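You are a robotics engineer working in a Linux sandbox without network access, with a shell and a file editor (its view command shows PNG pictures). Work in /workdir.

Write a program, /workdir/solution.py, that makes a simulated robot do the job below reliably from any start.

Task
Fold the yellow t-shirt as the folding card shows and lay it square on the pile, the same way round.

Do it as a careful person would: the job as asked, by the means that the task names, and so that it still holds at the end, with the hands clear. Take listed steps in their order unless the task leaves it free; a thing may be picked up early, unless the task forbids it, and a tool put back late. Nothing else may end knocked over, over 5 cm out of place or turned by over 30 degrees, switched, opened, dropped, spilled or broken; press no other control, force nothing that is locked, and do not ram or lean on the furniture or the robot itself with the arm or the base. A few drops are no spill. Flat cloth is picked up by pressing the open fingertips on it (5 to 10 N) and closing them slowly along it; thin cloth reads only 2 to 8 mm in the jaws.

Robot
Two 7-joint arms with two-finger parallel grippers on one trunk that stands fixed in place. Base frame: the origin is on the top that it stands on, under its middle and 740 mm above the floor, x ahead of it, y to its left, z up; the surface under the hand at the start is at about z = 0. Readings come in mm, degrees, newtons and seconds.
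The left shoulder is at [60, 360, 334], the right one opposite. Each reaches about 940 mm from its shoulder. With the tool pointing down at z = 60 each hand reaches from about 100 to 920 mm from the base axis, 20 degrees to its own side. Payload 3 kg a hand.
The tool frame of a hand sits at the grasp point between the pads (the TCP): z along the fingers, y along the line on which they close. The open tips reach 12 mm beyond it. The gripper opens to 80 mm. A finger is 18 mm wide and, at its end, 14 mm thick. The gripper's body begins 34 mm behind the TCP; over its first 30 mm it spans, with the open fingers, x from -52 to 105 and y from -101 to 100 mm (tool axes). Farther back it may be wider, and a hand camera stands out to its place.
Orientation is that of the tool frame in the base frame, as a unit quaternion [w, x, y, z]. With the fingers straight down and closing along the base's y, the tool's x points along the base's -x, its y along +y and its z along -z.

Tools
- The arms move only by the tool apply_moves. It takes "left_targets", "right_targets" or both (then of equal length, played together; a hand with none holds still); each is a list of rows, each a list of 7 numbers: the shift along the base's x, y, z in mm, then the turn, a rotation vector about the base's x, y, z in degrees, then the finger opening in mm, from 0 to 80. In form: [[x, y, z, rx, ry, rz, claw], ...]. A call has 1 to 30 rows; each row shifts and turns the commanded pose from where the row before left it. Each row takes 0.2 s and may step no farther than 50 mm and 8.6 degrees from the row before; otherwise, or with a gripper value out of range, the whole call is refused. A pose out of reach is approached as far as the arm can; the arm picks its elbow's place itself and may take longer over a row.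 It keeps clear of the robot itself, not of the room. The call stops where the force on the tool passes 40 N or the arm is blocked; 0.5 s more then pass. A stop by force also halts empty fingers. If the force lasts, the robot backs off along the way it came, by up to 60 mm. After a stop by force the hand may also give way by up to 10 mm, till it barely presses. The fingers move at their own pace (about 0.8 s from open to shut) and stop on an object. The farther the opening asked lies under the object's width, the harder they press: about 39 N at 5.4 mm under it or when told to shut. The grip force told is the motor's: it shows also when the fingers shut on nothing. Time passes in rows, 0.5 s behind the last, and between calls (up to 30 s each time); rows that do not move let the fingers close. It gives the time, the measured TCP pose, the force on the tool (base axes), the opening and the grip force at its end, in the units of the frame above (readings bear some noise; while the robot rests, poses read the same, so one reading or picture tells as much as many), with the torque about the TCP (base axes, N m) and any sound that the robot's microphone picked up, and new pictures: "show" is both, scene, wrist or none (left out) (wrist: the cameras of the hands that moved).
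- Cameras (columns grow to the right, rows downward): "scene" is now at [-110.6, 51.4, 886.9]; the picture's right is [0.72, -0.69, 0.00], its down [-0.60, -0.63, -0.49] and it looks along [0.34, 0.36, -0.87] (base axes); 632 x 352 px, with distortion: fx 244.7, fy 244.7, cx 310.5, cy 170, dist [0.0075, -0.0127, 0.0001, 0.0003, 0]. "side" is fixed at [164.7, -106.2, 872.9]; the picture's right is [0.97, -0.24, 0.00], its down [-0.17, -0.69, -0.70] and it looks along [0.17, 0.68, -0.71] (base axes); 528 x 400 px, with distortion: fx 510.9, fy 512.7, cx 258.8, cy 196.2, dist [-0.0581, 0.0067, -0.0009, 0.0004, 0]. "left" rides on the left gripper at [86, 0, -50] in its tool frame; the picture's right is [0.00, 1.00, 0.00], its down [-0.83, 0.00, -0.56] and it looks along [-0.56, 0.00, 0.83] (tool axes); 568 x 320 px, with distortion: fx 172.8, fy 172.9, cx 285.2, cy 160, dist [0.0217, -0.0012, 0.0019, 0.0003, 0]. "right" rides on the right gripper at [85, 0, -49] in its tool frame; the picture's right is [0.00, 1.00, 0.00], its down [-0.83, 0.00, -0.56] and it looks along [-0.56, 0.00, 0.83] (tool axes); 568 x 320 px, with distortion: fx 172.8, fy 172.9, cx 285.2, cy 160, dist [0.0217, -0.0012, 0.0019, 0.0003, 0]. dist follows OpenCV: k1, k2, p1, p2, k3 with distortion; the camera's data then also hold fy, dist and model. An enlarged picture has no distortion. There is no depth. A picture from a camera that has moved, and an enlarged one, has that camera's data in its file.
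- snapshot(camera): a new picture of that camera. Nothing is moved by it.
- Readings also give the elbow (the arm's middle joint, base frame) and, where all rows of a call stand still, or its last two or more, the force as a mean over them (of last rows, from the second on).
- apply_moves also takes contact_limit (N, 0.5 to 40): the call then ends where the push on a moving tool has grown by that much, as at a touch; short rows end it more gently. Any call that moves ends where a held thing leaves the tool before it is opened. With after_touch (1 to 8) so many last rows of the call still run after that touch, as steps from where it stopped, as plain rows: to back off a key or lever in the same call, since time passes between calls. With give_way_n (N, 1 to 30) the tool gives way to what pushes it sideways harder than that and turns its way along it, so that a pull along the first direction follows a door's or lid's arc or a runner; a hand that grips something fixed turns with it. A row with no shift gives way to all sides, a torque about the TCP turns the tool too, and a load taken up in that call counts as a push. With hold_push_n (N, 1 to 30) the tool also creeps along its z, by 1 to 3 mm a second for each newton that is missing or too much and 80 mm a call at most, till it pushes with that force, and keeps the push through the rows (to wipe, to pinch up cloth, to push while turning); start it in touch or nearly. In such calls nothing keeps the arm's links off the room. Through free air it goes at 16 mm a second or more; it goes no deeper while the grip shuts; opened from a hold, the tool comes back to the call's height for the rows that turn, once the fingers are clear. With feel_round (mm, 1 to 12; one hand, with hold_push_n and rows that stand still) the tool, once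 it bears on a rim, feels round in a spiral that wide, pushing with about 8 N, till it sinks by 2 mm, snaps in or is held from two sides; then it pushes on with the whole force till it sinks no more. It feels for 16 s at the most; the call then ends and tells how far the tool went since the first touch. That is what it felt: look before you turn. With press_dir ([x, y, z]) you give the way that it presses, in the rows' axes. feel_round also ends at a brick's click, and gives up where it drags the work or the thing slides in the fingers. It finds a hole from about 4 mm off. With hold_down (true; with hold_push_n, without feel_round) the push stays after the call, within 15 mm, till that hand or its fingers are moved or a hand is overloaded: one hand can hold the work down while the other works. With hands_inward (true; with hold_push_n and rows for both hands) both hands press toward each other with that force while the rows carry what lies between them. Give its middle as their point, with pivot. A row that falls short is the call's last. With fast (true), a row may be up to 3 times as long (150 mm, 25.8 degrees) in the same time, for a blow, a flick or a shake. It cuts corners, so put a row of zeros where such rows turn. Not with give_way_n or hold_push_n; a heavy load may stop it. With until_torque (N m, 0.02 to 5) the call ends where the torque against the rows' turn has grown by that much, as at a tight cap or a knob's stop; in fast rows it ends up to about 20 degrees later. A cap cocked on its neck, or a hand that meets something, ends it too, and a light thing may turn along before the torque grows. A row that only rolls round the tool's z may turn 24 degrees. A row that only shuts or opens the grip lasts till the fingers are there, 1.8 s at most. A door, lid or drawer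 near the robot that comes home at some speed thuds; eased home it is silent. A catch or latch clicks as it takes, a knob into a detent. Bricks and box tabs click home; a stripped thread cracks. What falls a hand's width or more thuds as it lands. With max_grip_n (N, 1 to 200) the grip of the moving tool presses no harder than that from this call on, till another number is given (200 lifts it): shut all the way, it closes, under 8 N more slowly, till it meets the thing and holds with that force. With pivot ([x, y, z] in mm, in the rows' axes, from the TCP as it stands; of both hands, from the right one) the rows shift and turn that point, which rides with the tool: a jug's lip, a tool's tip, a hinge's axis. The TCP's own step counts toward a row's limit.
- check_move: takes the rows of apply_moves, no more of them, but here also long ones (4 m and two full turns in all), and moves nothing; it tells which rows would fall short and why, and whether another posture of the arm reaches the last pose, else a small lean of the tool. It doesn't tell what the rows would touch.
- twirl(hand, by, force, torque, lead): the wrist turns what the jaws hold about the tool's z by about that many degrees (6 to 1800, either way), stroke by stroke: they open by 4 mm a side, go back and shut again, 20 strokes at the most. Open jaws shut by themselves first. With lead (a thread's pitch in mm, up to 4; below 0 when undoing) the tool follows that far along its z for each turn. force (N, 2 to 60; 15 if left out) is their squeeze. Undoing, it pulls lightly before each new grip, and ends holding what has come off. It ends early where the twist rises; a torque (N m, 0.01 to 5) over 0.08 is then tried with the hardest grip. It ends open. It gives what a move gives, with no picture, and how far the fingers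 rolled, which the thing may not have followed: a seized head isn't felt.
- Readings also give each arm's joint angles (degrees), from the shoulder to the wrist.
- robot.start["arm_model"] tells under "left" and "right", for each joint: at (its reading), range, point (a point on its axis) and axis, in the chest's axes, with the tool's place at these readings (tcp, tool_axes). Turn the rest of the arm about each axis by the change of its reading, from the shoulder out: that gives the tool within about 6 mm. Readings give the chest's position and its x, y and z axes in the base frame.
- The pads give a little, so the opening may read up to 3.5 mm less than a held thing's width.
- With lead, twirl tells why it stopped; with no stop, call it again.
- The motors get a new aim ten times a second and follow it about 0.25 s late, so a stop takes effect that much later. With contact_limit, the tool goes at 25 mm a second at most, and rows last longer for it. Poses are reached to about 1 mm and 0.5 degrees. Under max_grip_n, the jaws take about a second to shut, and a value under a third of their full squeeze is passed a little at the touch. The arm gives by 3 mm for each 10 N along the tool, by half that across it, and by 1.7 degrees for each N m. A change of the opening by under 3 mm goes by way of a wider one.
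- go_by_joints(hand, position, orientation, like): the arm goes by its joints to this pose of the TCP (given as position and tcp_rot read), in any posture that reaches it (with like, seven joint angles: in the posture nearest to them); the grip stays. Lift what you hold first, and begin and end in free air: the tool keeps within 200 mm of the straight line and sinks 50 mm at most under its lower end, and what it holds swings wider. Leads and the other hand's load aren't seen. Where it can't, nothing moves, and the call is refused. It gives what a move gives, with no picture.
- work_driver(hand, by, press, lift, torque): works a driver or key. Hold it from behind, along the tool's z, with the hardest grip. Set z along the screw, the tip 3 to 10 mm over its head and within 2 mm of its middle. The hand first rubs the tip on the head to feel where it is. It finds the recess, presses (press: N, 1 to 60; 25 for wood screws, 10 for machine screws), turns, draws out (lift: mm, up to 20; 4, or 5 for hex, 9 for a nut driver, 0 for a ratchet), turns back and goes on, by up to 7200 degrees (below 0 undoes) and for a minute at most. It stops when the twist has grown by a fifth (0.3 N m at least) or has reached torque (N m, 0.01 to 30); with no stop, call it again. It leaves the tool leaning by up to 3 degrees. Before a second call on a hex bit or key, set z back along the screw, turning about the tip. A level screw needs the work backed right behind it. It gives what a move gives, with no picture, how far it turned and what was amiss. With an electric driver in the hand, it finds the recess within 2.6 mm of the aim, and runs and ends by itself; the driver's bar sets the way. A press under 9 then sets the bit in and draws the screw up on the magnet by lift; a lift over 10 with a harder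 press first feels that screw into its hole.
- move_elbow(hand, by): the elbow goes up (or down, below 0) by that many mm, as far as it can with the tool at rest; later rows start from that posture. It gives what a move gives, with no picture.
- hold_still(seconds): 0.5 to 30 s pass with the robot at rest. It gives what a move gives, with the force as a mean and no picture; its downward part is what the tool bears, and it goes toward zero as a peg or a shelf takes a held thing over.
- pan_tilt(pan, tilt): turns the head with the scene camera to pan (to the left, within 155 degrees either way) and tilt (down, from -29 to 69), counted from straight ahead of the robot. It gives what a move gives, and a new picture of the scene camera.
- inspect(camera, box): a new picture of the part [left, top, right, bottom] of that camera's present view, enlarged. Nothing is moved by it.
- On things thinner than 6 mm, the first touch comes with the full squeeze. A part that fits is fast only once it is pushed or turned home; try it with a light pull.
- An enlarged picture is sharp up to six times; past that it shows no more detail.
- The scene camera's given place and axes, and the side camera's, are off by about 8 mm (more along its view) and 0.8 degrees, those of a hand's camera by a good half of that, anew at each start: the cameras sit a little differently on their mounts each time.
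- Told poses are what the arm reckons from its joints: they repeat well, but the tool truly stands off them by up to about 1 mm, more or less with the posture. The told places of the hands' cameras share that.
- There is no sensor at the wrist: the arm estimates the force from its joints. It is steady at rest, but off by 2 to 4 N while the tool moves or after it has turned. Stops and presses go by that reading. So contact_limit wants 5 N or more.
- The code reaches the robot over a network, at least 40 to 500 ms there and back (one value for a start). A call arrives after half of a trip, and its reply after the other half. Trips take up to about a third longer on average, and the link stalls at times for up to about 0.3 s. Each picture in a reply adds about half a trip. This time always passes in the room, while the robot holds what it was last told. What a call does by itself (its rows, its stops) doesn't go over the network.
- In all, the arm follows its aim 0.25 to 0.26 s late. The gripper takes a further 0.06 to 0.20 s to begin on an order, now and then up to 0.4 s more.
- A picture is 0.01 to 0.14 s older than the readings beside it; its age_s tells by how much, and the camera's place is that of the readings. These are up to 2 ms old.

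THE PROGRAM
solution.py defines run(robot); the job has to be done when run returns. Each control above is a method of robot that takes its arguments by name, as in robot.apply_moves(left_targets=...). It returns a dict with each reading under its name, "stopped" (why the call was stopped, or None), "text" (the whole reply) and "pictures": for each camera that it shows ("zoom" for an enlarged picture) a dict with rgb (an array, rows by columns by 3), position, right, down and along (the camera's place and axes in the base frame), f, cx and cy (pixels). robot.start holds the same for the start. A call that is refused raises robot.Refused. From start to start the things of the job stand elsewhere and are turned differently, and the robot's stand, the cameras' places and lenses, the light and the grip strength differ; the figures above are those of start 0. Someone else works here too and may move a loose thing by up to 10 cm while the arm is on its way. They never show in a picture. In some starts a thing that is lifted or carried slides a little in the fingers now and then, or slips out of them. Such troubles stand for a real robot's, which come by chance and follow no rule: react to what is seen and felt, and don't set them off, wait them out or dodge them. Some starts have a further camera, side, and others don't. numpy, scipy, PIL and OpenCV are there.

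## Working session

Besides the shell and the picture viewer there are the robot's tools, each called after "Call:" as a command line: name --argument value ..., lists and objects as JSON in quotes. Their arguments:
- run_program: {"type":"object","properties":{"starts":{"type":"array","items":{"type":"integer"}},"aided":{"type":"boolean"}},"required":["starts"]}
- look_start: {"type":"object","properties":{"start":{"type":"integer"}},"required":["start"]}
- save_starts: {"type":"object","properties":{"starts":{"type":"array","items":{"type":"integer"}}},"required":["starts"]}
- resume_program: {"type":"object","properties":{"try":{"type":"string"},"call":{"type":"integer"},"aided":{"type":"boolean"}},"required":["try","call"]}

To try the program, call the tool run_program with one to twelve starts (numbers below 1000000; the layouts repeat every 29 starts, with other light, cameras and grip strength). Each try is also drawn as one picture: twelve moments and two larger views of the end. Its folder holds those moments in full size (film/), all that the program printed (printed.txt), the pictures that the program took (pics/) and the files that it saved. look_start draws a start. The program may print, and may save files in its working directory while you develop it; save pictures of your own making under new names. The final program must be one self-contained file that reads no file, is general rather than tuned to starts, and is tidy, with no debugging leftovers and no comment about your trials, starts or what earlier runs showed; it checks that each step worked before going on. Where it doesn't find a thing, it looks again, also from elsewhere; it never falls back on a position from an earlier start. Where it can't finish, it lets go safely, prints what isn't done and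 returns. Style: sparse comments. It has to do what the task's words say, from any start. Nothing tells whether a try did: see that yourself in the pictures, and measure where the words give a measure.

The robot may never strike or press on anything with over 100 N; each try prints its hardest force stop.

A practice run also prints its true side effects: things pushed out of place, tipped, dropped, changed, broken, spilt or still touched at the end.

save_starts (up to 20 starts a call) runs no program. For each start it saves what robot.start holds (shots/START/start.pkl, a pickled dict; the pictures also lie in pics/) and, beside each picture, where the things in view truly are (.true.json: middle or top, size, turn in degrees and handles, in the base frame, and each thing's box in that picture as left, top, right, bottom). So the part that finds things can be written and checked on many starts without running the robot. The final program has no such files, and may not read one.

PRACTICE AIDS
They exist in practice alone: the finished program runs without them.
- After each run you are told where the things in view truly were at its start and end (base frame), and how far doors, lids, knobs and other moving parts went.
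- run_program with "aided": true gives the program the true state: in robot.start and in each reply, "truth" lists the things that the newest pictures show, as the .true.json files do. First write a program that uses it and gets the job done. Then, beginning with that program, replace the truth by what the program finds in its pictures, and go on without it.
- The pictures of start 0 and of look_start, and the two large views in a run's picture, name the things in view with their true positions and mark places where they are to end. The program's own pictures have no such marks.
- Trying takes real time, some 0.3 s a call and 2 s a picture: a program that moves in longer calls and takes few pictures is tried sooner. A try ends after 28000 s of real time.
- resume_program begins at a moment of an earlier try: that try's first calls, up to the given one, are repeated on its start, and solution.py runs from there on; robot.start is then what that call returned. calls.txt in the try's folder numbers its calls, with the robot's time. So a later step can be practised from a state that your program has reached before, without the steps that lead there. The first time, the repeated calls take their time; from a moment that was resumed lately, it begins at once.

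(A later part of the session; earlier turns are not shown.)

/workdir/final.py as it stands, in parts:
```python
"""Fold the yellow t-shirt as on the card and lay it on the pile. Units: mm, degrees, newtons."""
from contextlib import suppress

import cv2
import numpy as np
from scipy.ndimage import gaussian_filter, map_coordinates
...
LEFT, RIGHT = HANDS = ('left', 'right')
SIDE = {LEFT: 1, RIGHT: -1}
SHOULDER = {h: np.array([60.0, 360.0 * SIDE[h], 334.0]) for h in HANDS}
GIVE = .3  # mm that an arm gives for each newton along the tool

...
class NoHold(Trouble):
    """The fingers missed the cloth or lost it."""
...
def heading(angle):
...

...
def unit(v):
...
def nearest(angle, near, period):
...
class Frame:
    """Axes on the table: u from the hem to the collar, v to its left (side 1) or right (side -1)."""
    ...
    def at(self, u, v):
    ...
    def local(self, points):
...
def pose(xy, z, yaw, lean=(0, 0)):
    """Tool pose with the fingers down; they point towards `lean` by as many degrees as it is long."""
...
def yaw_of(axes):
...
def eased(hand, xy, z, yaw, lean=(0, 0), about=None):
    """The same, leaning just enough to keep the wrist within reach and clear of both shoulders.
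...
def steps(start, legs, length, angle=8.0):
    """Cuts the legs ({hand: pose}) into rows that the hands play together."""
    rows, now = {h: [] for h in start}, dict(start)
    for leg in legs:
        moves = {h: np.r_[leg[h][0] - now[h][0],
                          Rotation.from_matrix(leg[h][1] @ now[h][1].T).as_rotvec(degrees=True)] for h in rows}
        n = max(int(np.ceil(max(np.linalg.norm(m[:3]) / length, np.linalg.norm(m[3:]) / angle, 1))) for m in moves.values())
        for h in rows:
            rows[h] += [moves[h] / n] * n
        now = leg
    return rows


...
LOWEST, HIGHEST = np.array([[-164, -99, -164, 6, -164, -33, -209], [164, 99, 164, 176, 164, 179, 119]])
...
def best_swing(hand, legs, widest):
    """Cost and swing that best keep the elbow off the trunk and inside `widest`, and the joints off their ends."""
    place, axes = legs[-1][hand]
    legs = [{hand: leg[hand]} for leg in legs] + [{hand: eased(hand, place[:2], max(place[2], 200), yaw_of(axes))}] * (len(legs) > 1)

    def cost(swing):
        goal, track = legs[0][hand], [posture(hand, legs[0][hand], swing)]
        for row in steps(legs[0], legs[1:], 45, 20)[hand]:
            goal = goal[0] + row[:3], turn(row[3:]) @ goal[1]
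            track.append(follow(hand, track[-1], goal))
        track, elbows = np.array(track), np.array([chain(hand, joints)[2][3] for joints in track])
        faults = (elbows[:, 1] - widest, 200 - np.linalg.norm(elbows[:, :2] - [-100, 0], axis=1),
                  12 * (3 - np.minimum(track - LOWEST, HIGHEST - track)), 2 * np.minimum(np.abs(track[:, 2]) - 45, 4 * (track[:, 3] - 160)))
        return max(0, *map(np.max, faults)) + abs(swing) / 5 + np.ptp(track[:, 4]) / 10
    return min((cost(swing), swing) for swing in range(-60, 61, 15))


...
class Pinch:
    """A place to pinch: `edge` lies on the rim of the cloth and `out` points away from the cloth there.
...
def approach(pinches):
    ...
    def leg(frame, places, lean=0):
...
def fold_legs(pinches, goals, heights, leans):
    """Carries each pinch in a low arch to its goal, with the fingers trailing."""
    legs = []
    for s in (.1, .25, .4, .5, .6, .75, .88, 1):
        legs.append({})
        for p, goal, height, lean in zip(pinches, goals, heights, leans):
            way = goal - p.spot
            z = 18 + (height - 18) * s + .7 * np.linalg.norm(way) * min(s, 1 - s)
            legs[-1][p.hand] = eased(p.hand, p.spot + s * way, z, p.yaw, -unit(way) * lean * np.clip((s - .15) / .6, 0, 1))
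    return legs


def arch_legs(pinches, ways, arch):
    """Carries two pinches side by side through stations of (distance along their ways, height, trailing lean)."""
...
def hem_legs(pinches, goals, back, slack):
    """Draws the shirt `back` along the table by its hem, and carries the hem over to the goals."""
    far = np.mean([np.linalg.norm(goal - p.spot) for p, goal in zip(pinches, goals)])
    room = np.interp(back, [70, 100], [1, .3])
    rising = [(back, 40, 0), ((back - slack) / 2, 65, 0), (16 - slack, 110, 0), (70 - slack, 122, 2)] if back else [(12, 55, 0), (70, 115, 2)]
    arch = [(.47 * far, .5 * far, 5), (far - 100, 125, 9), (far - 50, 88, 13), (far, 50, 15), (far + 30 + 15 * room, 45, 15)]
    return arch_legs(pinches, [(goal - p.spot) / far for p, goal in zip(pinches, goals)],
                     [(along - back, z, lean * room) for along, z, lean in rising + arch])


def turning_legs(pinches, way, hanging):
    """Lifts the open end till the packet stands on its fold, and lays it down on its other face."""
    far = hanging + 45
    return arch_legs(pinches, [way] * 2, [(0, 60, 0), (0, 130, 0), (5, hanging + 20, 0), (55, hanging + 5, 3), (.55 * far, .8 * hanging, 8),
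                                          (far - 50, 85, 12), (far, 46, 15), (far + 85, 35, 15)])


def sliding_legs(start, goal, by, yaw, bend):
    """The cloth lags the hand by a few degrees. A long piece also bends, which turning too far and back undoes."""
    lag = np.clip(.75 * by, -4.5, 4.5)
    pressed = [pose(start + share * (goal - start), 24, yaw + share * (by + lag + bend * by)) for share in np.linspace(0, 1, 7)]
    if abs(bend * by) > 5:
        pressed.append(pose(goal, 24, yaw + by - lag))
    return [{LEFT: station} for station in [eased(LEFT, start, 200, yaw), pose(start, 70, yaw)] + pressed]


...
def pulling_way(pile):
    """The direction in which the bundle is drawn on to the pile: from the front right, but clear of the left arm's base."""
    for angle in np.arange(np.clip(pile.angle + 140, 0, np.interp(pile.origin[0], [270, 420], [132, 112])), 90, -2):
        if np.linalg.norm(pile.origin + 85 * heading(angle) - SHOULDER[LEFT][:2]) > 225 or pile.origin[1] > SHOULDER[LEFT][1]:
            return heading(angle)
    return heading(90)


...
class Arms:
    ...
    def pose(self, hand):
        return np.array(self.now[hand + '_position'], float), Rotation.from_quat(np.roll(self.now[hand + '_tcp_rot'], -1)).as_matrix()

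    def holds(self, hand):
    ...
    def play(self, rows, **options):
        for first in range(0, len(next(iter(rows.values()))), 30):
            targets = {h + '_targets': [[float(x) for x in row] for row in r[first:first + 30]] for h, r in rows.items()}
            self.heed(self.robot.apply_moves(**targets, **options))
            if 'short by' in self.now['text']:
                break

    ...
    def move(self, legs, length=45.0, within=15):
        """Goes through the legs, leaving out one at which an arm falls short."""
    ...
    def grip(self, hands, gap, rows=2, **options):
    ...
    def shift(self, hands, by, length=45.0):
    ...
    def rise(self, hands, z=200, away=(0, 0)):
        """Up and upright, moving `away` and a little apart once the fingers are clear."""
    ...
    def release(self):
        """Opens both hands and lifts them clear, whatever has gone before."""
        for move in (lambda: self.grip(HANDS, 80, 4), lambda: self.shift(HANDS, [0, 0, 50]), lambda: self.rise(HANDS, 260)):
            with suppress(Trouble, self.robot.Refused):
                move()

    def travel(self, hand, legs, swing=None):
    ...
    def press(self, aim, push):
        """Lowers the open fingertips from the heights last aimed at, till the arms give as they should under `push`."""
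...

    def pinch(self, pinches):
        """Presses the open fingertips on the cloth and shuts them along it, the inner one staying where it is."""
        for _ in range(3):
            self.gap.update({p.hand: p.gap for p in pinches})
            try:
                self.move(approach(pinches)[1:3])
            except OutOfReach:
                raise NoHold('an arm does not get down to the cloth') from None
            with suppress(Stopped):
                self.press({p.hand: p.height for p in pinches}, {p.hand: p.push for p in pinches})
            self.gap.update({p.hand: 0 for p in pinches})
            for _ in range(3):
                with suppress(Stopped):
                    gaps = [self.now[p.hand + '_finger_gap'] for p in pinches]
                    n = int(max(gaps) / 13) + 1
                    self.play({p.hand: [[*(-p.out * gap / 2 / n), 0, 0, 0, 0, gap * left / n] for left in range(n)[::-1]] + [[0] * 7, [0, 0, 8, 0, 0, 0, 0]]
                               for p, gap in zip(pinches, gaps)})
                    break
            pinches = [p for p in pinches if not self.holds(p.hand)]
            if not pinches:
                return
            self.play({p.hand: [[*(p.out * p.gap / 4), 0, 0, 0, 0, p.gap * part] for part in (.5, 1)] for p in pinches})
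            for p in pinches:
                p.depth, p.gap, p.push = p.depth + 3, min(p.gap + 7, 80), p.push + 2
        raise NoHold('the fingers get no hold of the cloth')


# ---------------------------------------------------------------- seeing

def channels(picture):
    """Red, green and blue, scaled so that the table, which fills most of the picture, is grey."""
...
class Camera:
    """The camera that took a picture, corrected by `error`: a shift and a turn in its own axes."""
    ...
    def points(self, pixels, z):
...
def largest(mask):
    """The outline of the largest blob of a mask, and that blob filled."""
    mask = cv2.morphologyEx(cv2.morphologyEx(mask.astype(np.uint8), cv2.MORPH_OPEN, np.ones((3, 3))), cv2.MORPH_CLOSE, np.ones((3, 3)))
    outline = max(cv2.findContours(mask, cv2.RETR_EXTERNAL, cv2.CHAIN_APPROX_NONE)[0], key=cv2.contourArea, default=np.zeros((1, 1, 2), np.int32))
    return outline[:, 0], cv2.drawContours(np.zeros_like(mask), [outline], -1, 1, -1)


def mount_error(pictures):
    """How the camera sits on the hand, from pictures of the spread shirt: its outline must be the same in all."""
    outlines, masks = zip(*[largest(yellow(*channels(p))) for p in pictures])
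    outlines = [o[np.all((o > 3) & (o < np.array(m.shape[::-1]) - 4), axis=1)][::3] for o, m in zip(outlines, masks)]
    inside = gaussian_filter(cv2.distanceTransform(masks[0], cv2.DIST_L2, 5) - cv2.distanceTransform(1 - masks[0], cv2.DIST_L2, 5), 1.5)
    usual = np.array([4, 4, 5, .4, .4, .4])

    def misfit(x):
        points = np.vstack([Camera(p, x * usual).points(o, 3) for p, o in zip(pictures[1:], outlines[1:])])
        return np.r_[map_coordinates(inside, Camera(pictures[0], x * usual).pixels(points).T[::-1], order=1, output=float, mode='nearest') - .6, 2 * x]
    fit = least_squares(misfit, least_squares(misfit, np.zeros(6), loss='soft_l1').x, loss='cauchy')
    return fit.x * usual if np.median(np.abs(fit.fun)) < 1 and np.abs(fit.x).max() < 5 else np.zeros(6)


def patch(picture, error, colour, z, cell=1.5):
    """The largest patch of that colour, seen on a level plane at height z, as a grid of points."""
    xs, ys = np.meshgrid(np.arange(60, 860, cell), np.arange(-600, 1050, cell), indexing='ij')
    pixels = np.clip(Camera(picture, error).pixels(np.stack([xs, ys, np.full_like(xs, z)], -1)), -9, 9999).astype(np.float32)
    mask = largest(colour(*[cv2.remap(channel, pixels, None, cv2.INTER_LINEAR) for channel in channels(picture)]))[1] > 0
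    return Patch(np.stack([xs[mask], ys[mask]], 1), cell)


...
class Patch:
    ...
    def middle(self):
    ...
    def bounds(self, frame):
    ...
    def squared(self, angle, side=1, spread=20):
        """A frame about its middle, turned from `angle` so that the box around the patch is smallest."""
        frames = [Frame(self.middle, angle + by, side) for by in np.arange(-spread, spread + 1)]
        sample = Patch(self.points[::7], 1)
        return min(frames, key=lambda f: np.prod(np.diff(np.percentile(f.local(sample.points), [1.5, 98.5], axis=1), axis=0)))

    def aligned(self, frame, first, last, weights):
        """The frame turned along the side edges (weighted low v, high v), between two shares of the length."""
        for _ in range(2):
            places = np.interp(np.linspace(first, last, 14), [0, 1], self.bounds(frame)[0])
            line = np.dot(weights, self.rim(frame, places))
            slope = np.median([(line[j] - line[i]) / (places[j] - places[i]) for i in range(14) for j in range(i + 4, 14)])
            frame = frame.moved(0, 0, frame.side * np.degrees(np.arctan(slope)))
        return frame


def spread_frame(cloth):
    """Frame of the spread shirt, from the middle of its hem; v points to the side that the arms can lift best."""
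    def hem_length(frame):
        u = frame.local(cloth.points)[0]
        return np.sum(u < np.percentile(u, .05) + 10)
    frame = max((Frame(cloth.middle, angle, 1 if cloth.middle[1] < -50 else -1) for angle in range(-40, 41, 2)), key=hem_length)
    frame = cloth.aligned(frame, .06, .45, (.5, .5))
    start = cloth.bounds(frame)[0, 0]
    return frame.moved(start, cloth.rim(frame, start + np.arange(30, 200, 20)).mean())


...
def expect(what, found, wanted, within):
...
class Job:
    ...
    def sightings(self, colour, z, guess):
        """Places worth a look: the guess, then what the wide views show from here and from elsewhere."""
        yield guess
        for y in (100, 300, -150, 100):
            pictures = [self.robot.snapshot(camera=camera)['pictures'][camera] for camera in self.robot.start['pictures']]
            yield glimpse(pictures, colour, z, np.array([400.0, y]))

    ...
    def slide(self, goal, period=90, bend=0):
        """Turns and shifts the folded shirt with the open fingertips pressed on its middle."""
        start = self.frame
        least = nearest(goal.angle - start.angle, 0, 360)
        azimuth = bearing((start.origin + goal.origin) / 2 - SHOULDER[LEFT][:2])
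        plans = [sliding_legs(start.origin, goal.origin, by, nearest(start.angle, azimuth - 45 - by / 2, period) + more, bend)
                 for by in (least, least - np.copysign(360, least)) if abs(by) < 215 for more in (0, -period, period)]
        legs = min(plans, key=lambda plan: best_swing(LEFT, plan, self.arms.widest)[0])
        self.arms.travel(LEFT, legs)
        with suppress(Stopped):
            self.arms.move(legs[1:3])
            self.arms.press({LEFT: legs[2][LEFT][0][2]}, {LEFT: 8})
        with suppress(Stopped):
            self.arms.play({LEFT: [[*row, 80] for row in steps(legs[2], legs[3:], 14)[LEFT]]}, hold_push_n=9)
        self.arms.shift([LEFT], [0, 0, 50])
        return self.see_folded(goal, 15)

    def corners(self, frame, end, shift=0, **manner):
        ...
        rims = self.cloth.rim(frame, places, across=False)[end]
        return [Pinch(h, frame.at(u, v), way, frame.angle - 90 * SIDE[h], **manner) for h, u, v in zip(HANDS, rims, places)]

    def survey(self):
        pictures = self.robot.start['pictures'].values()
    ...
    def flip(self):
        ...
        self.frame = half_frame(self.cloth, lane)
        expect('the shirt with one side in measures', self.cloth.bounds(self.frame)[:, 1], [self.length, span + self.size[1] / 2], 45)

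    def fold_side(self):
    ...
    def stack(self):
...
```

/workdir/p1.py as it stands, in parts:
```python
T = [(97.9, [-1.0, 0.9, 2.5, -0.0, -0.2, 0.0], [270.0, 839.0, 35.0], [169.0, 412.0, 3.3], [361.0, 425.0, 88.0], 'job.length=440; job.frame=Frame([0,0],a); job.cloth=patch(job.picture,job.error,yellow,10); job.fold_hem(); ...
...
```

```bash
cd /workdir && cp -r src src_080 && cp final.py final_auto.py && python - <<'E'
s=open('final_auto.py').read()
def sub(a,b):
    global s
    assert s.count(a)==1,(s.count(a),a); s=s.replace(a,b)
sub('''"""Fold the yellow t-shirt as on the card and lay it on the pile. Units: mm, degrees, newtons."""''',
'''"""Fold the yellow t-shirt as on the card and lay it on the pile.

The shirt is laid on its face, its sides and sleeves go in, its hem goes up to the collar, and it is turned over and
drawn on to the pile. Each step is planned from a picture and checked on the next. Units: mm, degrees, newtons.
"""''')
sub('''        n = max(int(np.ceil(max(np.linalg.norm(m[:3]) / length, np.linalg.norm(m[3:]) / angle, 1))) for m in moves.values())
''','''        sizes = [(np.linalg.norm(m[:3]) / length, np.linalg.norm(m[3:]) / angle) for m in moves.values()]
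        n = max(1, int(np.ceil(np.max(sizes))))
''')
sub('''    legs = [{hand: leg[hand]} for leg in legs] + [{hand: eased(hand, place[:2], max(place[2], 200), yaw_of(axes))}] * (len(legs) > 1)
''','''    legs = [{hand: leg[hand]} for leg in legs]
    if len(legs) > 1:
        legs.append({hand: eased(hand, place[:2], max(place[2], 200), yaw_of(axes))})
''')
sub('''        faults = (elbows[:, 1] - widest, 200 - np.linalg.norm(elbows[:, :2] - [-100, 0], axis=1),
                  12 * (3 - np.minimum(track - LOWEST, HIGHEST - track)), 2 * np.minimum(np.abs(track[:, 2]) - 45, 4 * (track[:, 3] - 160)))
''','''        faults = (elbows[:, 1] - widest,
                  200 - np.linalg.norm(elbows[:, :2] - TRUNK, axis=1),
                  12 * (3 - np.minimum(track - LOWEST, HIGHEST - track)),
                  2 * np.minimum(np.abs(track[:, 2]) - 45, 4 * (track[:, 3] - 160)))
''')
sub('''GIVE = .3 ''','''TRUNK = np.array([-100.0, 0.0])
GIVE = .3 ''')
sub('''            legs[-1][p.hand] = eased(p.hand, p.spot + s * way, z, p.yaw, -unit(way) * lean * np.clip((s - .15) / .6, 0, 1))
''','''            trailing = -unit(way) * lean * np.clip((s - .15) / .6, 0, 1)
            legs[-1][p.hand] = eased(p.hand, p.spot + s * way, z, p.yaw, trailing)
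''')
sub('''    rising = [(back, 40, 0), ((back - slack) / 2, 65, 0), (16 - slack, 110, 0), (70 - slack, 122, 2)] if back else [(12, 55, 0), (70, 115, 2)]
    arch = [(.47 * far, .5 * far, 5), (far - 100, 125, 9), (far - 50, 88, 13), (far, 50, 15), (far + 30 + 15 * room, 45, 15)]
    return arch_legs(pinches, [(goal - p.spot) / far for p, goal in zip(pinches, goals)],
                     [(along - back, z, lean * room) for along, z, lean in rising + arch])
''','''    if back:
        arch = [(back, 40, 0), ((back - slack) / 2, 65, 0), (16 - slack, 110, 0), (70 - slack, 122, 2)]
    else:
        arch = [(12, 55, 0), (70, 115, 2)]
    arch += [(.47 * far, .5 * far, 5), (far - 100, 125, 9), (far - 50, 88, 13), (far, 50, 15),
             (far + 30 + 15 * room, 45, 15)]
    return arch_legs(pinches, [(goal - p.spot) / far for p, goal in zip(pinches, goals)],
                     [(along - back, z, lean * room) for along, z, lean in arch])
''')
i=s.index('    return arch_legs(pinches, [way] * 2,'); j=s.index('def sliding_legs')
s=s[:i]+'''    arch = [(0, 60, 0), (0, 130, 0), (5, hanging + 20, 0), (55, hanging + 5, 3), (.55 * far, .8 * hanging, 8),
            (far - 50, 85, 12), (far, 46, 15), (far + 85, 35, 15)]
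    return arch_legs(pinches, [way] * 2, arch)


'''+s[j:]
sub('''    pressed = [pose(start + share * (goal - start), 24, yaw + share * (by + lag + bend * by)) for share in np.linspace(0, 1, 7)]
''','''    pressed = [pose(start + s * (goal - start), 24, yaw + s * (by + lag + bend * by)) for s in np.linspace(0, 1, 7)]
''')
sub('''    """The direction in which the bundle is drawn on to the pile: from the front right, but clear of the left arm's base."""
''','''    """The direction in which the bundle is drawn on to the pile: from the front right, clear of the left base."""
    base = SHOULDER[LEFT][:2]
''')
sub('''        if np.linalg.norm(pile.origin + 85 * heading(angle) - SHOULDER[LEFT][:2]) > 225 or pile.origin[1] > SHOULDER[LEFT][1]:
''','''        if np.linalg.norm(pile.origin + 85 * heading(angle) - base) > 225 or pile.origin[1] > base[1]:
''')
sub('''        return np.array(self.now[hand + '_position'], float), Rotation.from_quat(np.roll(self.now[hand + '_tcp_rot'], -1)).as_matrix()
''','''        axes = Rotation.from_quat(np.roll(self.now[hand + '_tcp_rot'], -1)).as_matrix()
        return np.array(self.now[hand + '_position'], float), axes
''')
sub('''            targets = {h + '_targets': [[float(x) for x in row] for row in r[first:first + 30]] for h, r in rows.items()}
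''','''            targets = {h + '_targets': np.array(rows[h][first:first + 30], float).tolist() for h in rows}
''')
sub('''        for move in (lambda: self.grip(HANDS, 80, 4), lambda: self.shift(HANDS, [0, 0, 50]), lambda: self.rise(HANDS, 260)):
            with suppress(Trouble, self.robot.Refused):
                move()
''','''        for move, *amounts in ((self.grip, 80, 4), (self.shift, [0, 0, 50]), (self.rise, 260)):
            with suppress(Trouble, self.robot.Refused):
                move(HANDS, *amounts)
''')
i=s.index('    def pinch(self, pinches):'); j=s.index('# ---------------------------------------------------------------- seeing')
print(s[i:j])
s=s[:i]+'''    def shut(self, pinches):
        """Shuts the fingers along the cloth, the inner one staying where it is, and lifts them a little."""
        self.gap.update({p.hand: 0 for p in pinches})
        for _ in range(3):
            gaps = [self.now[p.hand + '_finger_gap'] for p in pinches]
            n = int(max(gaps) / 13) + 1
            rows = {p.hand: [[*(-p.out * gap / 2 / n), 0, 0, 0, 0, gap * left / n] for left in range(n)[::-1]]
                    + [[0] * 7, [0, 0, 8, 0, 0, 0, 0]] for p, gap in zip(pinches, gaps)}
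            with suppress(Stopped):
                return self.play(rows)

    def pinch(self, pinches):
        """Presses the open fingertips on the cloth and shuts them; a hand that comes up empty tries a wider bite."""
        for _ in range(3):
            self.gap.update({p.hand: p.gap for p in pinches})
            try:
                self.move(approach(pinches)[1:3])
            except OutOfReach:
                raise NoHold('an arm does not get down to the cloth') from None
            with suppress(Stopped):
                self.press({p.hand: p.height for p in pinches}, {p.hand: p.push for p in pinches})
            self.shut(pinches)
            pinches = [p for p in pinches if not self.holds(p.hand)]
            if not pinches:
                return
            self.play({p.hand: [[*(p.out * p.gap / 4), 0, 0, 0, 0, p.gap * part] for part in (.5, 1)] for p in pinches})
            for p in pinches:
                p.depth, p.gap, p.push = p.depth + 3, min(p.gap + 7, 80), p.push + 2
        raise NoHold('the fingers get no hold of the cloth')


'''+s[j:]
sub('''    mask = cv2.morphologyEx(cv2.morphologyEx(mask.astype(np.uint8), cv2.MORPH_OPEN, np.ones((3, 3))), cv2.MORPH_CLOSE, np.ones((3, 3)))
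    outline = max(cv2.findContours(mask, cv2.RETR_EXTERNAL, cv2.CHAIN_APPROX_NONE)[0], key=cv2.contourArea, default=np.zeros((1, 1, 2), np.int32))
''','''    for cleaning in (cv2.MORPH_OPEN, cv2.MORPH_CLOSE):
        mask = cv2.morphologyEx(mask.astype(np.uint8), cleaning, np.ones((3, 3)))
    outlines = cv2.findContours(mask, cv2.RETR_EXTERNAL, cv2.CHAIN_APPROX_NONE)[0]
    outline = max(outlines, key=cv2.contourArea, default=np.zeros((1, 1, 2), np.int32))
''')
sub('''    inside = gaussian_filter(cv2.distanceTransform(masks[0], cv2.DIST_L2, 5) - cv2.distanceTransform(1 - masks[0], cv2.DIST_L2, 5), 1.5)
''','''    inside, outside = (cv2.distanceTransform(mask, cv2.DIST_L2, 5) for mask in (masks[0], 1 - masks[0]))
    distance = gaussian_filter(inside - outside, 1.5)
''')
sub('''        return np.r_[map_coordinates(inside, Camera(pictures[0], x * usual).pixels(points).T[::-1], order=1, output=float, mode='nearest') - .6, 2 * x]
''','''        pixels = Camera(pictures[0], x * usual).pixels(points)
        return np.r_[map_coordinates(distance, pixels.T[::-1], order=1, output=float, mode='nearest') - .6, 2 * x]
''')
sub('''    pixels = np.clip(Camera(picture, error).pixels(np.stack([xs, ys, np.full_like(xs, z)], -1)), -9, 9999).astype(np.float32)
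    mask = largest(colour(*[cv2.remap(channel, pixels, None, cv2.INTER_LINEAR) for channel in channels(picture)]))[1] > 0
''','''    pixels = Camera(picture, error).pixels(np.stack([xs, ys, np.full_like(xs, z)], -1))
    pixels = np.clip(pixels, -9, 9999).astype(np.float32)
    mask = largest(colour(*[cv2.remap(c, pixels, None, cv2.INTER_LINEAR) for c in channels(picture)]))[1] > 0
''')
sub('''        sample = Patch(self.points[::7], 1)
        return min(frames, key=lambda f: np.prod(np.diff(np.percentile(f.local(sample.points), [1.5, 98.5], axis=1), axis=0)))
''','''        boxes = [np.diff(np.percentile(f.local(self.points[::7]), [1.5, 98.5], axis=1), axis=0) for f in frames]
        return frames[np.argmin([box.prod() for box in boxes])]
''')
sub('''            slope = np.median([(line[j] - line[i]) / (places[j] - places[i]) for i in range(14) for j in range(i + 4, 14)])
''','''            i, j = np.triu_indices(len(places), 4)
            slope = np.median((line[j] - line[i]) / (places[j] - places[i]))
''')
sub('''    frame = max((Frame(cloth.middle, angle, 1 if cloth.middle[1] < -50 else -1) for angle in range(-40, 41, 2)), key=hem_length)
''','''    side = 1 if cloth.middle[1] < -50 else -1
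    frame = max((Frame(cloth.middle, angle, side) for angle in range(-40, 41, 2)), key=hem_length)
''')
sub('''            pictures = [self.robot.snapshot(camera=camera)['pictures'][camera] for camera in self.robot.start['pictures']]
''','''            pictures = [self.robot.snapshot(camera=name)['pictures'][name] for name in self.robot.start['pictures']]
''')
sub('''        plans = [sliding_legs(start.origin, goal.origin, by, nearest(start.angle, azimuth - 45 - by / 2, period) + more, bend)
                 for by in (least, least - np.copysign(360, least)) if abs(by) < 215 for more in (0, -period, period)]
''','''        plans = [sliding_legs(start.origin, goal.origin, by, yaw, bend)
                 for by in (least, least - np.copysign(360, least)) if abs(by) < 215
                 for yaw in nearest(start.angle, azimuth - 45 - by / 2, period) + np.array([0, -period, period])]
''')
sub('''        return [Pinch(h, frame.at(u, v), way, frame.angle - 90 * SIDE[h], **manner) for h, u, v in zip(HANDS, rims, places)]
''','''        return [Pinch(h, frame.at(u, v), way, frame.angle - 90 * SIDE[h], **manner)
                for h, u, v in zip(HANDS, rims, places)]
''')
sub('''        expect('the shirt with one side in measures', self.cloth.bounds(self.frame)[:, 1], [self.length, span + self.size[1] / 2], 45)
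''','''        size = self.cloth.bounds(self.frame)[:, 1]
        expect('the shirt with one side in measures', size, [self.length, span + self.size[1] / 2], 45)
''')
open('final.py','w').write(s)
E
sed -n '/^# -* the job/,$p' final.py
```

```text
    def pinch(self, pinches):
        """Presses the open fingertips on the cloth and shuts them along it, the inner one staying where it is."""
        for _ in range(3):
            self.gap.update({p.hand: p.gap for p in pinches})
            try:
                self.move(approach(pinches)[1:3])
            except OutOfReach:
                raise NoHold('an arm does not get down to the cloth') from None
            with suppress(Stopped):
                self.press({p.hand: p.height for p in pinches}, {p.hand: p.push for p in pinches})
            self.gap.update({p.hand: 0 for p in pinches})
            for _ in range(3):
                with suppress(Stopped):
                    gaps = [self.now[p.hand + '_finger_gap'] for p in pinches]
                    n = int(max(gaps) / 13) + 1
                    self.play({p.hand: [[*(-p.out * gap / 2 / n), 0, 0, 0, 0, gap * left / n] for left in range(n)[::-1]] + [[0] * 7, [0, 0, 8, 0, 0, 0, 0]]
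                               for p, gap in zip(pinches, gaps)})
                    break
            pinches = [p for p in pinches if not self.holds(p.hand)]
            if not pinches:
                return
            self.play({p.hand: [[*(p.out * p.gap / 4), 0, 0, 0, 0, p.gap * part] for part in (.5, 1)] for p in pinches})
            for p in pinches:
                p.depth, p.gap, p.push = p.depth + 3, min(p.gap + 7, 80), p.push + 2
        raise NoHold('the fingers get no hold of the cloth')



# ---------------------------------------------------------------- the job

def expect(what, found, wanted, within):
    if np.any(np.abs(np.subtract(found, wanted)) > within):
        raise Trouble(f'{what}: {np.round(found)} mm, where {np.round(wanted)} were expected')


class Job:
    def __init__(self, robot):
        self.robot, self.arms = robot, Arms(robot)
        self.error, self.setbacks = np.zeros(6), 0
        self.picture = self.cloth = self.frame = self.home = self.length = self.pile = self.size = None

    def sightings(self, colour, z, guess):
        """Places worth a look: the guess, then what the wide views show from here and from elsewhere."""
        yield guess
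        for y in (100, 300, -150, 100):
            pictures = [self.robot.snapshot(camera=name)['pictures'][name] for name in self.robot.start['pictures']]
            yield glimpse(pictures, colour, z, np.array([400.0, y]))

    def find(self, colour, z, area, guess):
        """The patch of that colour, seen from right above."""
        for place in self.sightings(colour, z, guess):
            for _ in range(3):
                self.picture = self.arms.look([place[0], min(place[1], self.pile.origin[1] + 40 if self.pile else 900)])
                found = patch(self.picture, self.error, colour, z)
                if found.area < area / 4:
                    break
                if np.linalg.norm(found.middle - place) < 60 and found.area > area:
                    return found
                place = found.middle
        raise Trouble('the shirt is not to be seen' if colour is yellow else 'the pile is not to be seen')

    def see_shirt(self, guess, z):
        self.cloth = self.find(yellow, z, 15e3, guess)

    def see_folded(self, guess, z):
        """Finds the folded shirt near the frame `guess` and gives its length and width."""
        self.see_shirt(guess.origin, z)
        self.frame, size = box_frame(self.cloth, guess.angle)
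        return size

    def see_pile(self, guess):
        self.pile, self.size = pile_frame(self.find(red, 35, 25e3, guess))
        self.arms.widest = max(375, self.pile.origin[1] + 60)

    def take(self, pinches, legs, swings=None):
        for p in sorted(pinches, key=lambda p: p.hand):
            self.arms.travel(p.hand, approach(pinches) + legs, (swings or {}).get(p.hand))
        self.arms.pinch(pinches)

    def let_go(self, gap, way):
        self.arms.grip(HANDS, gap)
        self.arms.shift(HANDS, way, 25)
        self.arms.rise(HANDS, away=(30, 0))

    def carry_over(self, pinches, legs, away, swings=None):
        """The fingers open before the last leg and brush the edge flat."""
        self.take(pinches, legs, swings)
        self.arms.carry(legs[:-1], 22)
        self.arms.grip(HANDS, 36)
        self.arms.move(legs[-1:], 14, 90)
        self.arms.gap.update(dict.fromkeys(HANDS, 50))
        self.arms.rise(HANDS, away=away)

    def slide(self, goal, period=90, bend=0):
        """Turns and shifts the folded shirt with the open fingertips pressed on its middle."""
        start = self.frame
        least = nearest(goal.angle - start.angle, 0, 360)
        azimuth = bearing((start.origin + goal.origin) / 2 - SHOULDER[LEFT][:2])
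        plans = [sliding_legs(start.origin, goal.origin, by, yaw, bend)
                 for by in (least, least - np.copysign(360, least)) if abs(by) < 215
                 for yaw in nearest(start.angle, azimuth - 45 - by / 2, period) + np.array([0, -period, period])]
        legs = min(plans, key=lambda plan: best_swing(LEFT, plan, self.arms.widest)[0])
        self.arms.travel(LEFT, legs)
        with suppress(Stopped):
            self.arms.move(legs[1:3])
            self.arms.press({LEFT: legs[2][LEFT][0][2]}, {LEFT: 8})
        with suppress(Stopped):
            self.arms.play({LEFT: [[*row, 80] for row in steps(legs[2], legs[3:], 14)[LEFT]]}, hold_push_n=9)
        self.arms.shift([LEFT], [0, 0, 50])
        return self.see_folded(goal, 15)

    def corners(self, frame, end, shift=0, **manner):
        """Pinches at the corners of the hem (end 0) or of the shoulders (end 1), moved to the right by `shift`."""
        way = frame.u * (2 * end - 1)
        sides = self.cloth.rim(frame, [self.cloth.bounds(frame)[0, end] - (2 * end - 1) * 45])[:, 0]
        places = sides.mean() - shift + max(np.ptp(sides) / 2 - 21, 72) * np.array([1, -1])
        rims = self.cloth.rim(frame, places, across=False)[end]
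        return [Pinch(h, frame.at(u, v), way, frame.angle - 90 * SIDE[h], **manner)
                for h, u, v in zip(HANDS, rims, places)]

    def survey(self):
        pictures = self.robot.start['pictures'].values()
        self.arms.rise(HANDS, 370)
        self.see_shirt(glimpse(pictures, yellow, 2, np.array([430.0, 100])), 3)
        first, middle = self.picture, self.cloth.middle
        self.error = mount_error([first, self.arms.look(middle + [20, -40], -180), self.arms.look(middle + [-40, 140])])
        self.cloth = patch(first, self.error, yellow, 3)
        self.home = spread_frame(self.cloth).at(230, 0)
        self.see_pile(glimpse(pictures, red, 35, middle + [-130, 350]))

    def flip(self):
        shirt = spread_frame(self.cloth)
        (_, self.length), (other, span) = self.cloth.bounds(shirt)
        expect('the two sleeves reach out by', [span, -other], (span - other) / 2, 20)
        lane = flipping_lane(shirt)
        near, far = HANDS[::shirt.side]
        across = abs(lane.angle) > 45
        up = 25 if across else np.interp(np.linalg.norm(shirt.at(18, 150) - SHOULDER[near][:2]), [265, 285], [30, 18])
        side, = self.cloth.rim(shirt, [up + 10])[1]
        top, = self.cloth.rim(shirt, [.79 * span], across=False)[1]
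        hem = Pinch(near, shirt.at(up, side), shirt.v, 180 * across, lean=0, push=5)
        sleeve = Pinch(far, shirt.at(top, .79 * span), unit(shirt.u + .85 * shirt.v), 0)
        legs = flip_legs(shirt, lane, hem, sleeve)
        self.take([hem, sleeve], legs)
        self.arms.carry(legs[:4], 35)
        self.arms.carry(legs[4:], 25)
        self.let_go(50, [*(5 * lane.v), 70])
        self.see_shirt(lane.at(225, 0), 4)
        self.frame = half_frame(self.cloth, lane)
        size = self.cloth.bounds(self.frame)[:, 1]
        expect('the shirt with one side in measures', size, [self.length, span + self.size[1] / 2], 45)

    def fold_side(self):
        frame = half_frame(self.cloth, self.frame)
        u, v = frame.local(self.cloth.points)
        side, tip = self.cloth.rim(frame, [25])[1, 0], np.percentile(v[u > 270], 99.8)
        collar = np.percentile(v[u > u.max() - 14], [0, 100]).mean()
        near, far = HANDS[::frame.side]
        corner = frame.at(np.percentile(u[np.abs(v - side + 20) < 20], .3) + 18, side)
        pinches = [Pinch(near, corner, frame.v, frame.angle + 180 * (abs(frame.angle) > 45), 32, lean=0, push=5),
                   Pinch(far, frame.at(u[(u > 270) & (v > tip - 10)].mean(), tip), frame.v, frame.angle, 36)]
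        creases = self.size[1] + 3, np.clip(2 * collar, self.size[1] + 7, self.size[1] + 16)
        goals = [p.spot - 2 * (frame.local(p.spot)[1] - crease) * frame.v for p, crease in zip(pinches, creases)]
        legs = fold_legs(pinches, goals, (45, 55), (30, 40))
        self.take(pinches, legs, {far: 40} if abs(frame.angle) < 45 else None)
        self.arms.carry(legs, 25)
        self.let_go(70, [*(-20 * frame.v), 50])
        size = self.see_folded(frame.moved(225, 90), 10)
        expect('the shirt with both sides in measures', size, [self.length - 10, self.size[1] + 10], [45, 30])

    def fold_hem(self):
        self.frame, (length, _) = box_frame(self.cloth, self.frame.angle)
        goal, needed = folding_place(self.home, 14 * self.setbacks)
        goal = goal.moved(length / 2, 0)
        for _ in range(2):
            room = min(np.linalg.norm(self.frame.at(14 - length / 2, 75 * SIDE[h]) - SHOULDER[h][:2]) for h in HANDS)
            if abs(self.frame.angle) < 20 and room > needed - 12:
                break
            length, _ = self.slide(goal, period=180, bend=.2)
        strip = self.frame
        lower, upper = self.cloth.aligned(strip, .03, .45, (.5, .5)), self.cloth.aligned(strip, .5, .92, (.5, .5))
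        pinches = self.corners(lower, 0, spare=6, lean=2, push=6)
        # The hem keeps inside the left edge, since it lags that way when the bundle is drawn on to the pile.
        hem, chest = (np.diff(self.cloth.rim(frame, [u]), axis=0).item() for frame, u in ((lower, 30 - length / 2), (upper, length / 2 - 75)))
        aside = np.clip(12 + (hem - chest) / 2, 4, 13)
        start, end = (np.mean([p.edge for p in corners], axis=0) for corners in (pinches, self.corners(upper, 1)))
        back = min(100, max(strip.at(length / 2, 0)[0] - self.home[0] - 255, 2 * beyond_reach(end - 75 * upper.u - 85 * upper.v)))
        back *= back > 30
        # Drawing the shirt back also straightens it about its middle.
        straight = Frame(start, bearing(self.cloth.middle - start))
        straight = straight.moved(np.linalg.norm(end - start), 0)
        top = Frame(end + back / 100 * (straight.origin - end), upper.angle + back / 100 * (straight.angle - upper.angle))
        goals = [top.at(-75, SIDE[h] * np.linalg.norm(pinches[0].spot - pinches[1].spot) / 2 - aside) for h in HANDS]
        self.carry_over(pinches, hem_legs(pinches, goals, back, .7 * (self.length - 12 - length)), -30 * strip.u, {LEFT: -60} if back else None)
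        size = self.see_folded(top.moved(-110 - back, 0), 18)
        expect('the shirt with its hem up measures', size, self.size + [20, 10], [45, 30])

    def turn_over(self):
        self.frame, (length, _) = box_frame(self.cloth, self.frame.angle)
        first, last = self.frame.at(length / 2 - 40, -75), self.frame.at(length / 2 - 355, -75)
        if beyond_reach(first) > 15 or np.linalg.norm(last - SHOULDER[LEFT][:2]) < 180:
            place = np.minimum(self.frame.origin, [np.inf, 357])
            length, _ = self.slide(Frame(place + [12 - beyond_reach(place + [length / 2 - 40, -75]), 0], 0))
        packet = self.frame
        pinches = self.corners(packet, 1, 6, depth=np.clip(length - 160, 62, 71), spare=8, height=22, lean=5, push=10)
        hanging = length / 2 + np.mean([packet.local(p.spot)[0] for p in pinches])
        self.carry_over(pinches, turning_legs(pinches, -packet.u, hanging), 60 * packet.u)
        size = self.see_folded(packet.moved(-100, 0, 180), 18)
        expect('the turned shirt measures', size, self.size + [5, 10], [45, 30])

    def stack(self):
        self.frame, size = box_frame(self.cloth, self.frame.angle)
        self.see_pile(self.pile.origin)
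        pile, way = self.pile, pulling_way(self.pile)
        ready = Frame(pile.origin - way * (2 * rim_along(pile, self.size, way) + 122), pile.angle)
        for _ in range(3):
            if abs(nearest(self.frame.angle - ready.angle, 0, 360)) < 5 and np.linalg.norm(self.frame.origin - ready.origin) < 30:
                break
            size = self.slide(ready)
        pinch = leading_pinch(self.frame, size, bearing(way) - pile.angle)
        legs = drawing_legs(self.frame, pile, self.size, pinch, way)
        self.take([pinch], legs)
        self.arms.carry(legs, 18)
        place, axes = self.arms.pose(LEFT)
        self.arms.move([{LEFT: (np.r_[place[:2], 64], axes)}], 10)
        self.arms.gap[LEFT] = 50
        self.arms.play({LEFT: [[*(pinch.out * 6), 0, 0, 0, 0, gap] for gap in (22, 36, 50)] + [[0] * 6 + [50]] * 2})
        self.arms.shift([LEFT], [0, 0, 40], 25)
        self.arms.rise([LEFT], away=(100, -60))
        self.smooth(place[:2], bearing(pinch.out))
        size = self.see_folded(pile, 58)
        expect("the edges stand off the pile's by", self.cloth.bounds(pile) * [-1, 1] - self.size[:, None] / 2, 0, 25)

    def smooth(self, xy, angle):
        """Presses the fingertips on the top of the pile and spreads them across `angle`."""
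        z, gap = (63, 30)
        plans = [[{LEFT: eased(LEFT, xy + [50, -40], 200, yaw)}, {LEFT: eased(LEFT, xy, 115, yaw)},
                  {LEFT: eased(LEFT, xy, z, yaw, about=heading(angle + 90))}] for yaw in (angle, angle + 180)]
        legs = min(plans, key=lambda plan: best_swing(LEFT, plan, self.arms.widest)[0])
        self.arms.travel(LEFT, legs)
        self.arms.grip([LEFT], gap)
        self.arms.move(legs[1:], 20)
        self.arms.gap[LEFT] = 80
        self.arms.play({LEFT: [[0] * 6 + [g] for g in np.linspace(gap, 80, 6)[1:]]})
        self.arms.move(legs[1::-1])

    def attempt(self, step):
        """Tries a step again, after a new look, as long as a lost hold leaves the shirt as it was."""
        for self.setbacks in range(3):
            try:
                return step()
            except NoHold:
                before = self.cloth
                self.arms.release()
                self.see_shirt(before.middle, 10)
                if self.setbacks == 2 or abs(self.cloth.area / before.area - 1) > .12:
                    raise


def run(robot):
    job = Job(robot)
    steps_left = [(job.survey, 'find the shirt and the pile'), (job.flip, 'turn it face down and fold one side in'),
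                  (job.fold_side, 'fold the other side in'), (job.fold_hem, 'fold the hem up'),
                  (job.turn_over, 'turn it over'), (job.stack, 'lay it square on the pile')]
    try:
        while steps_left:
            job.attempt(steps_left[0][0])
            steps_left.pop(0)
    except (Trouble, robot.Refused) as trouble:
        job.arms.release()
        print(f'Not done: {"; ".join(name for _, name in steps_left)} ({trouble})')
```

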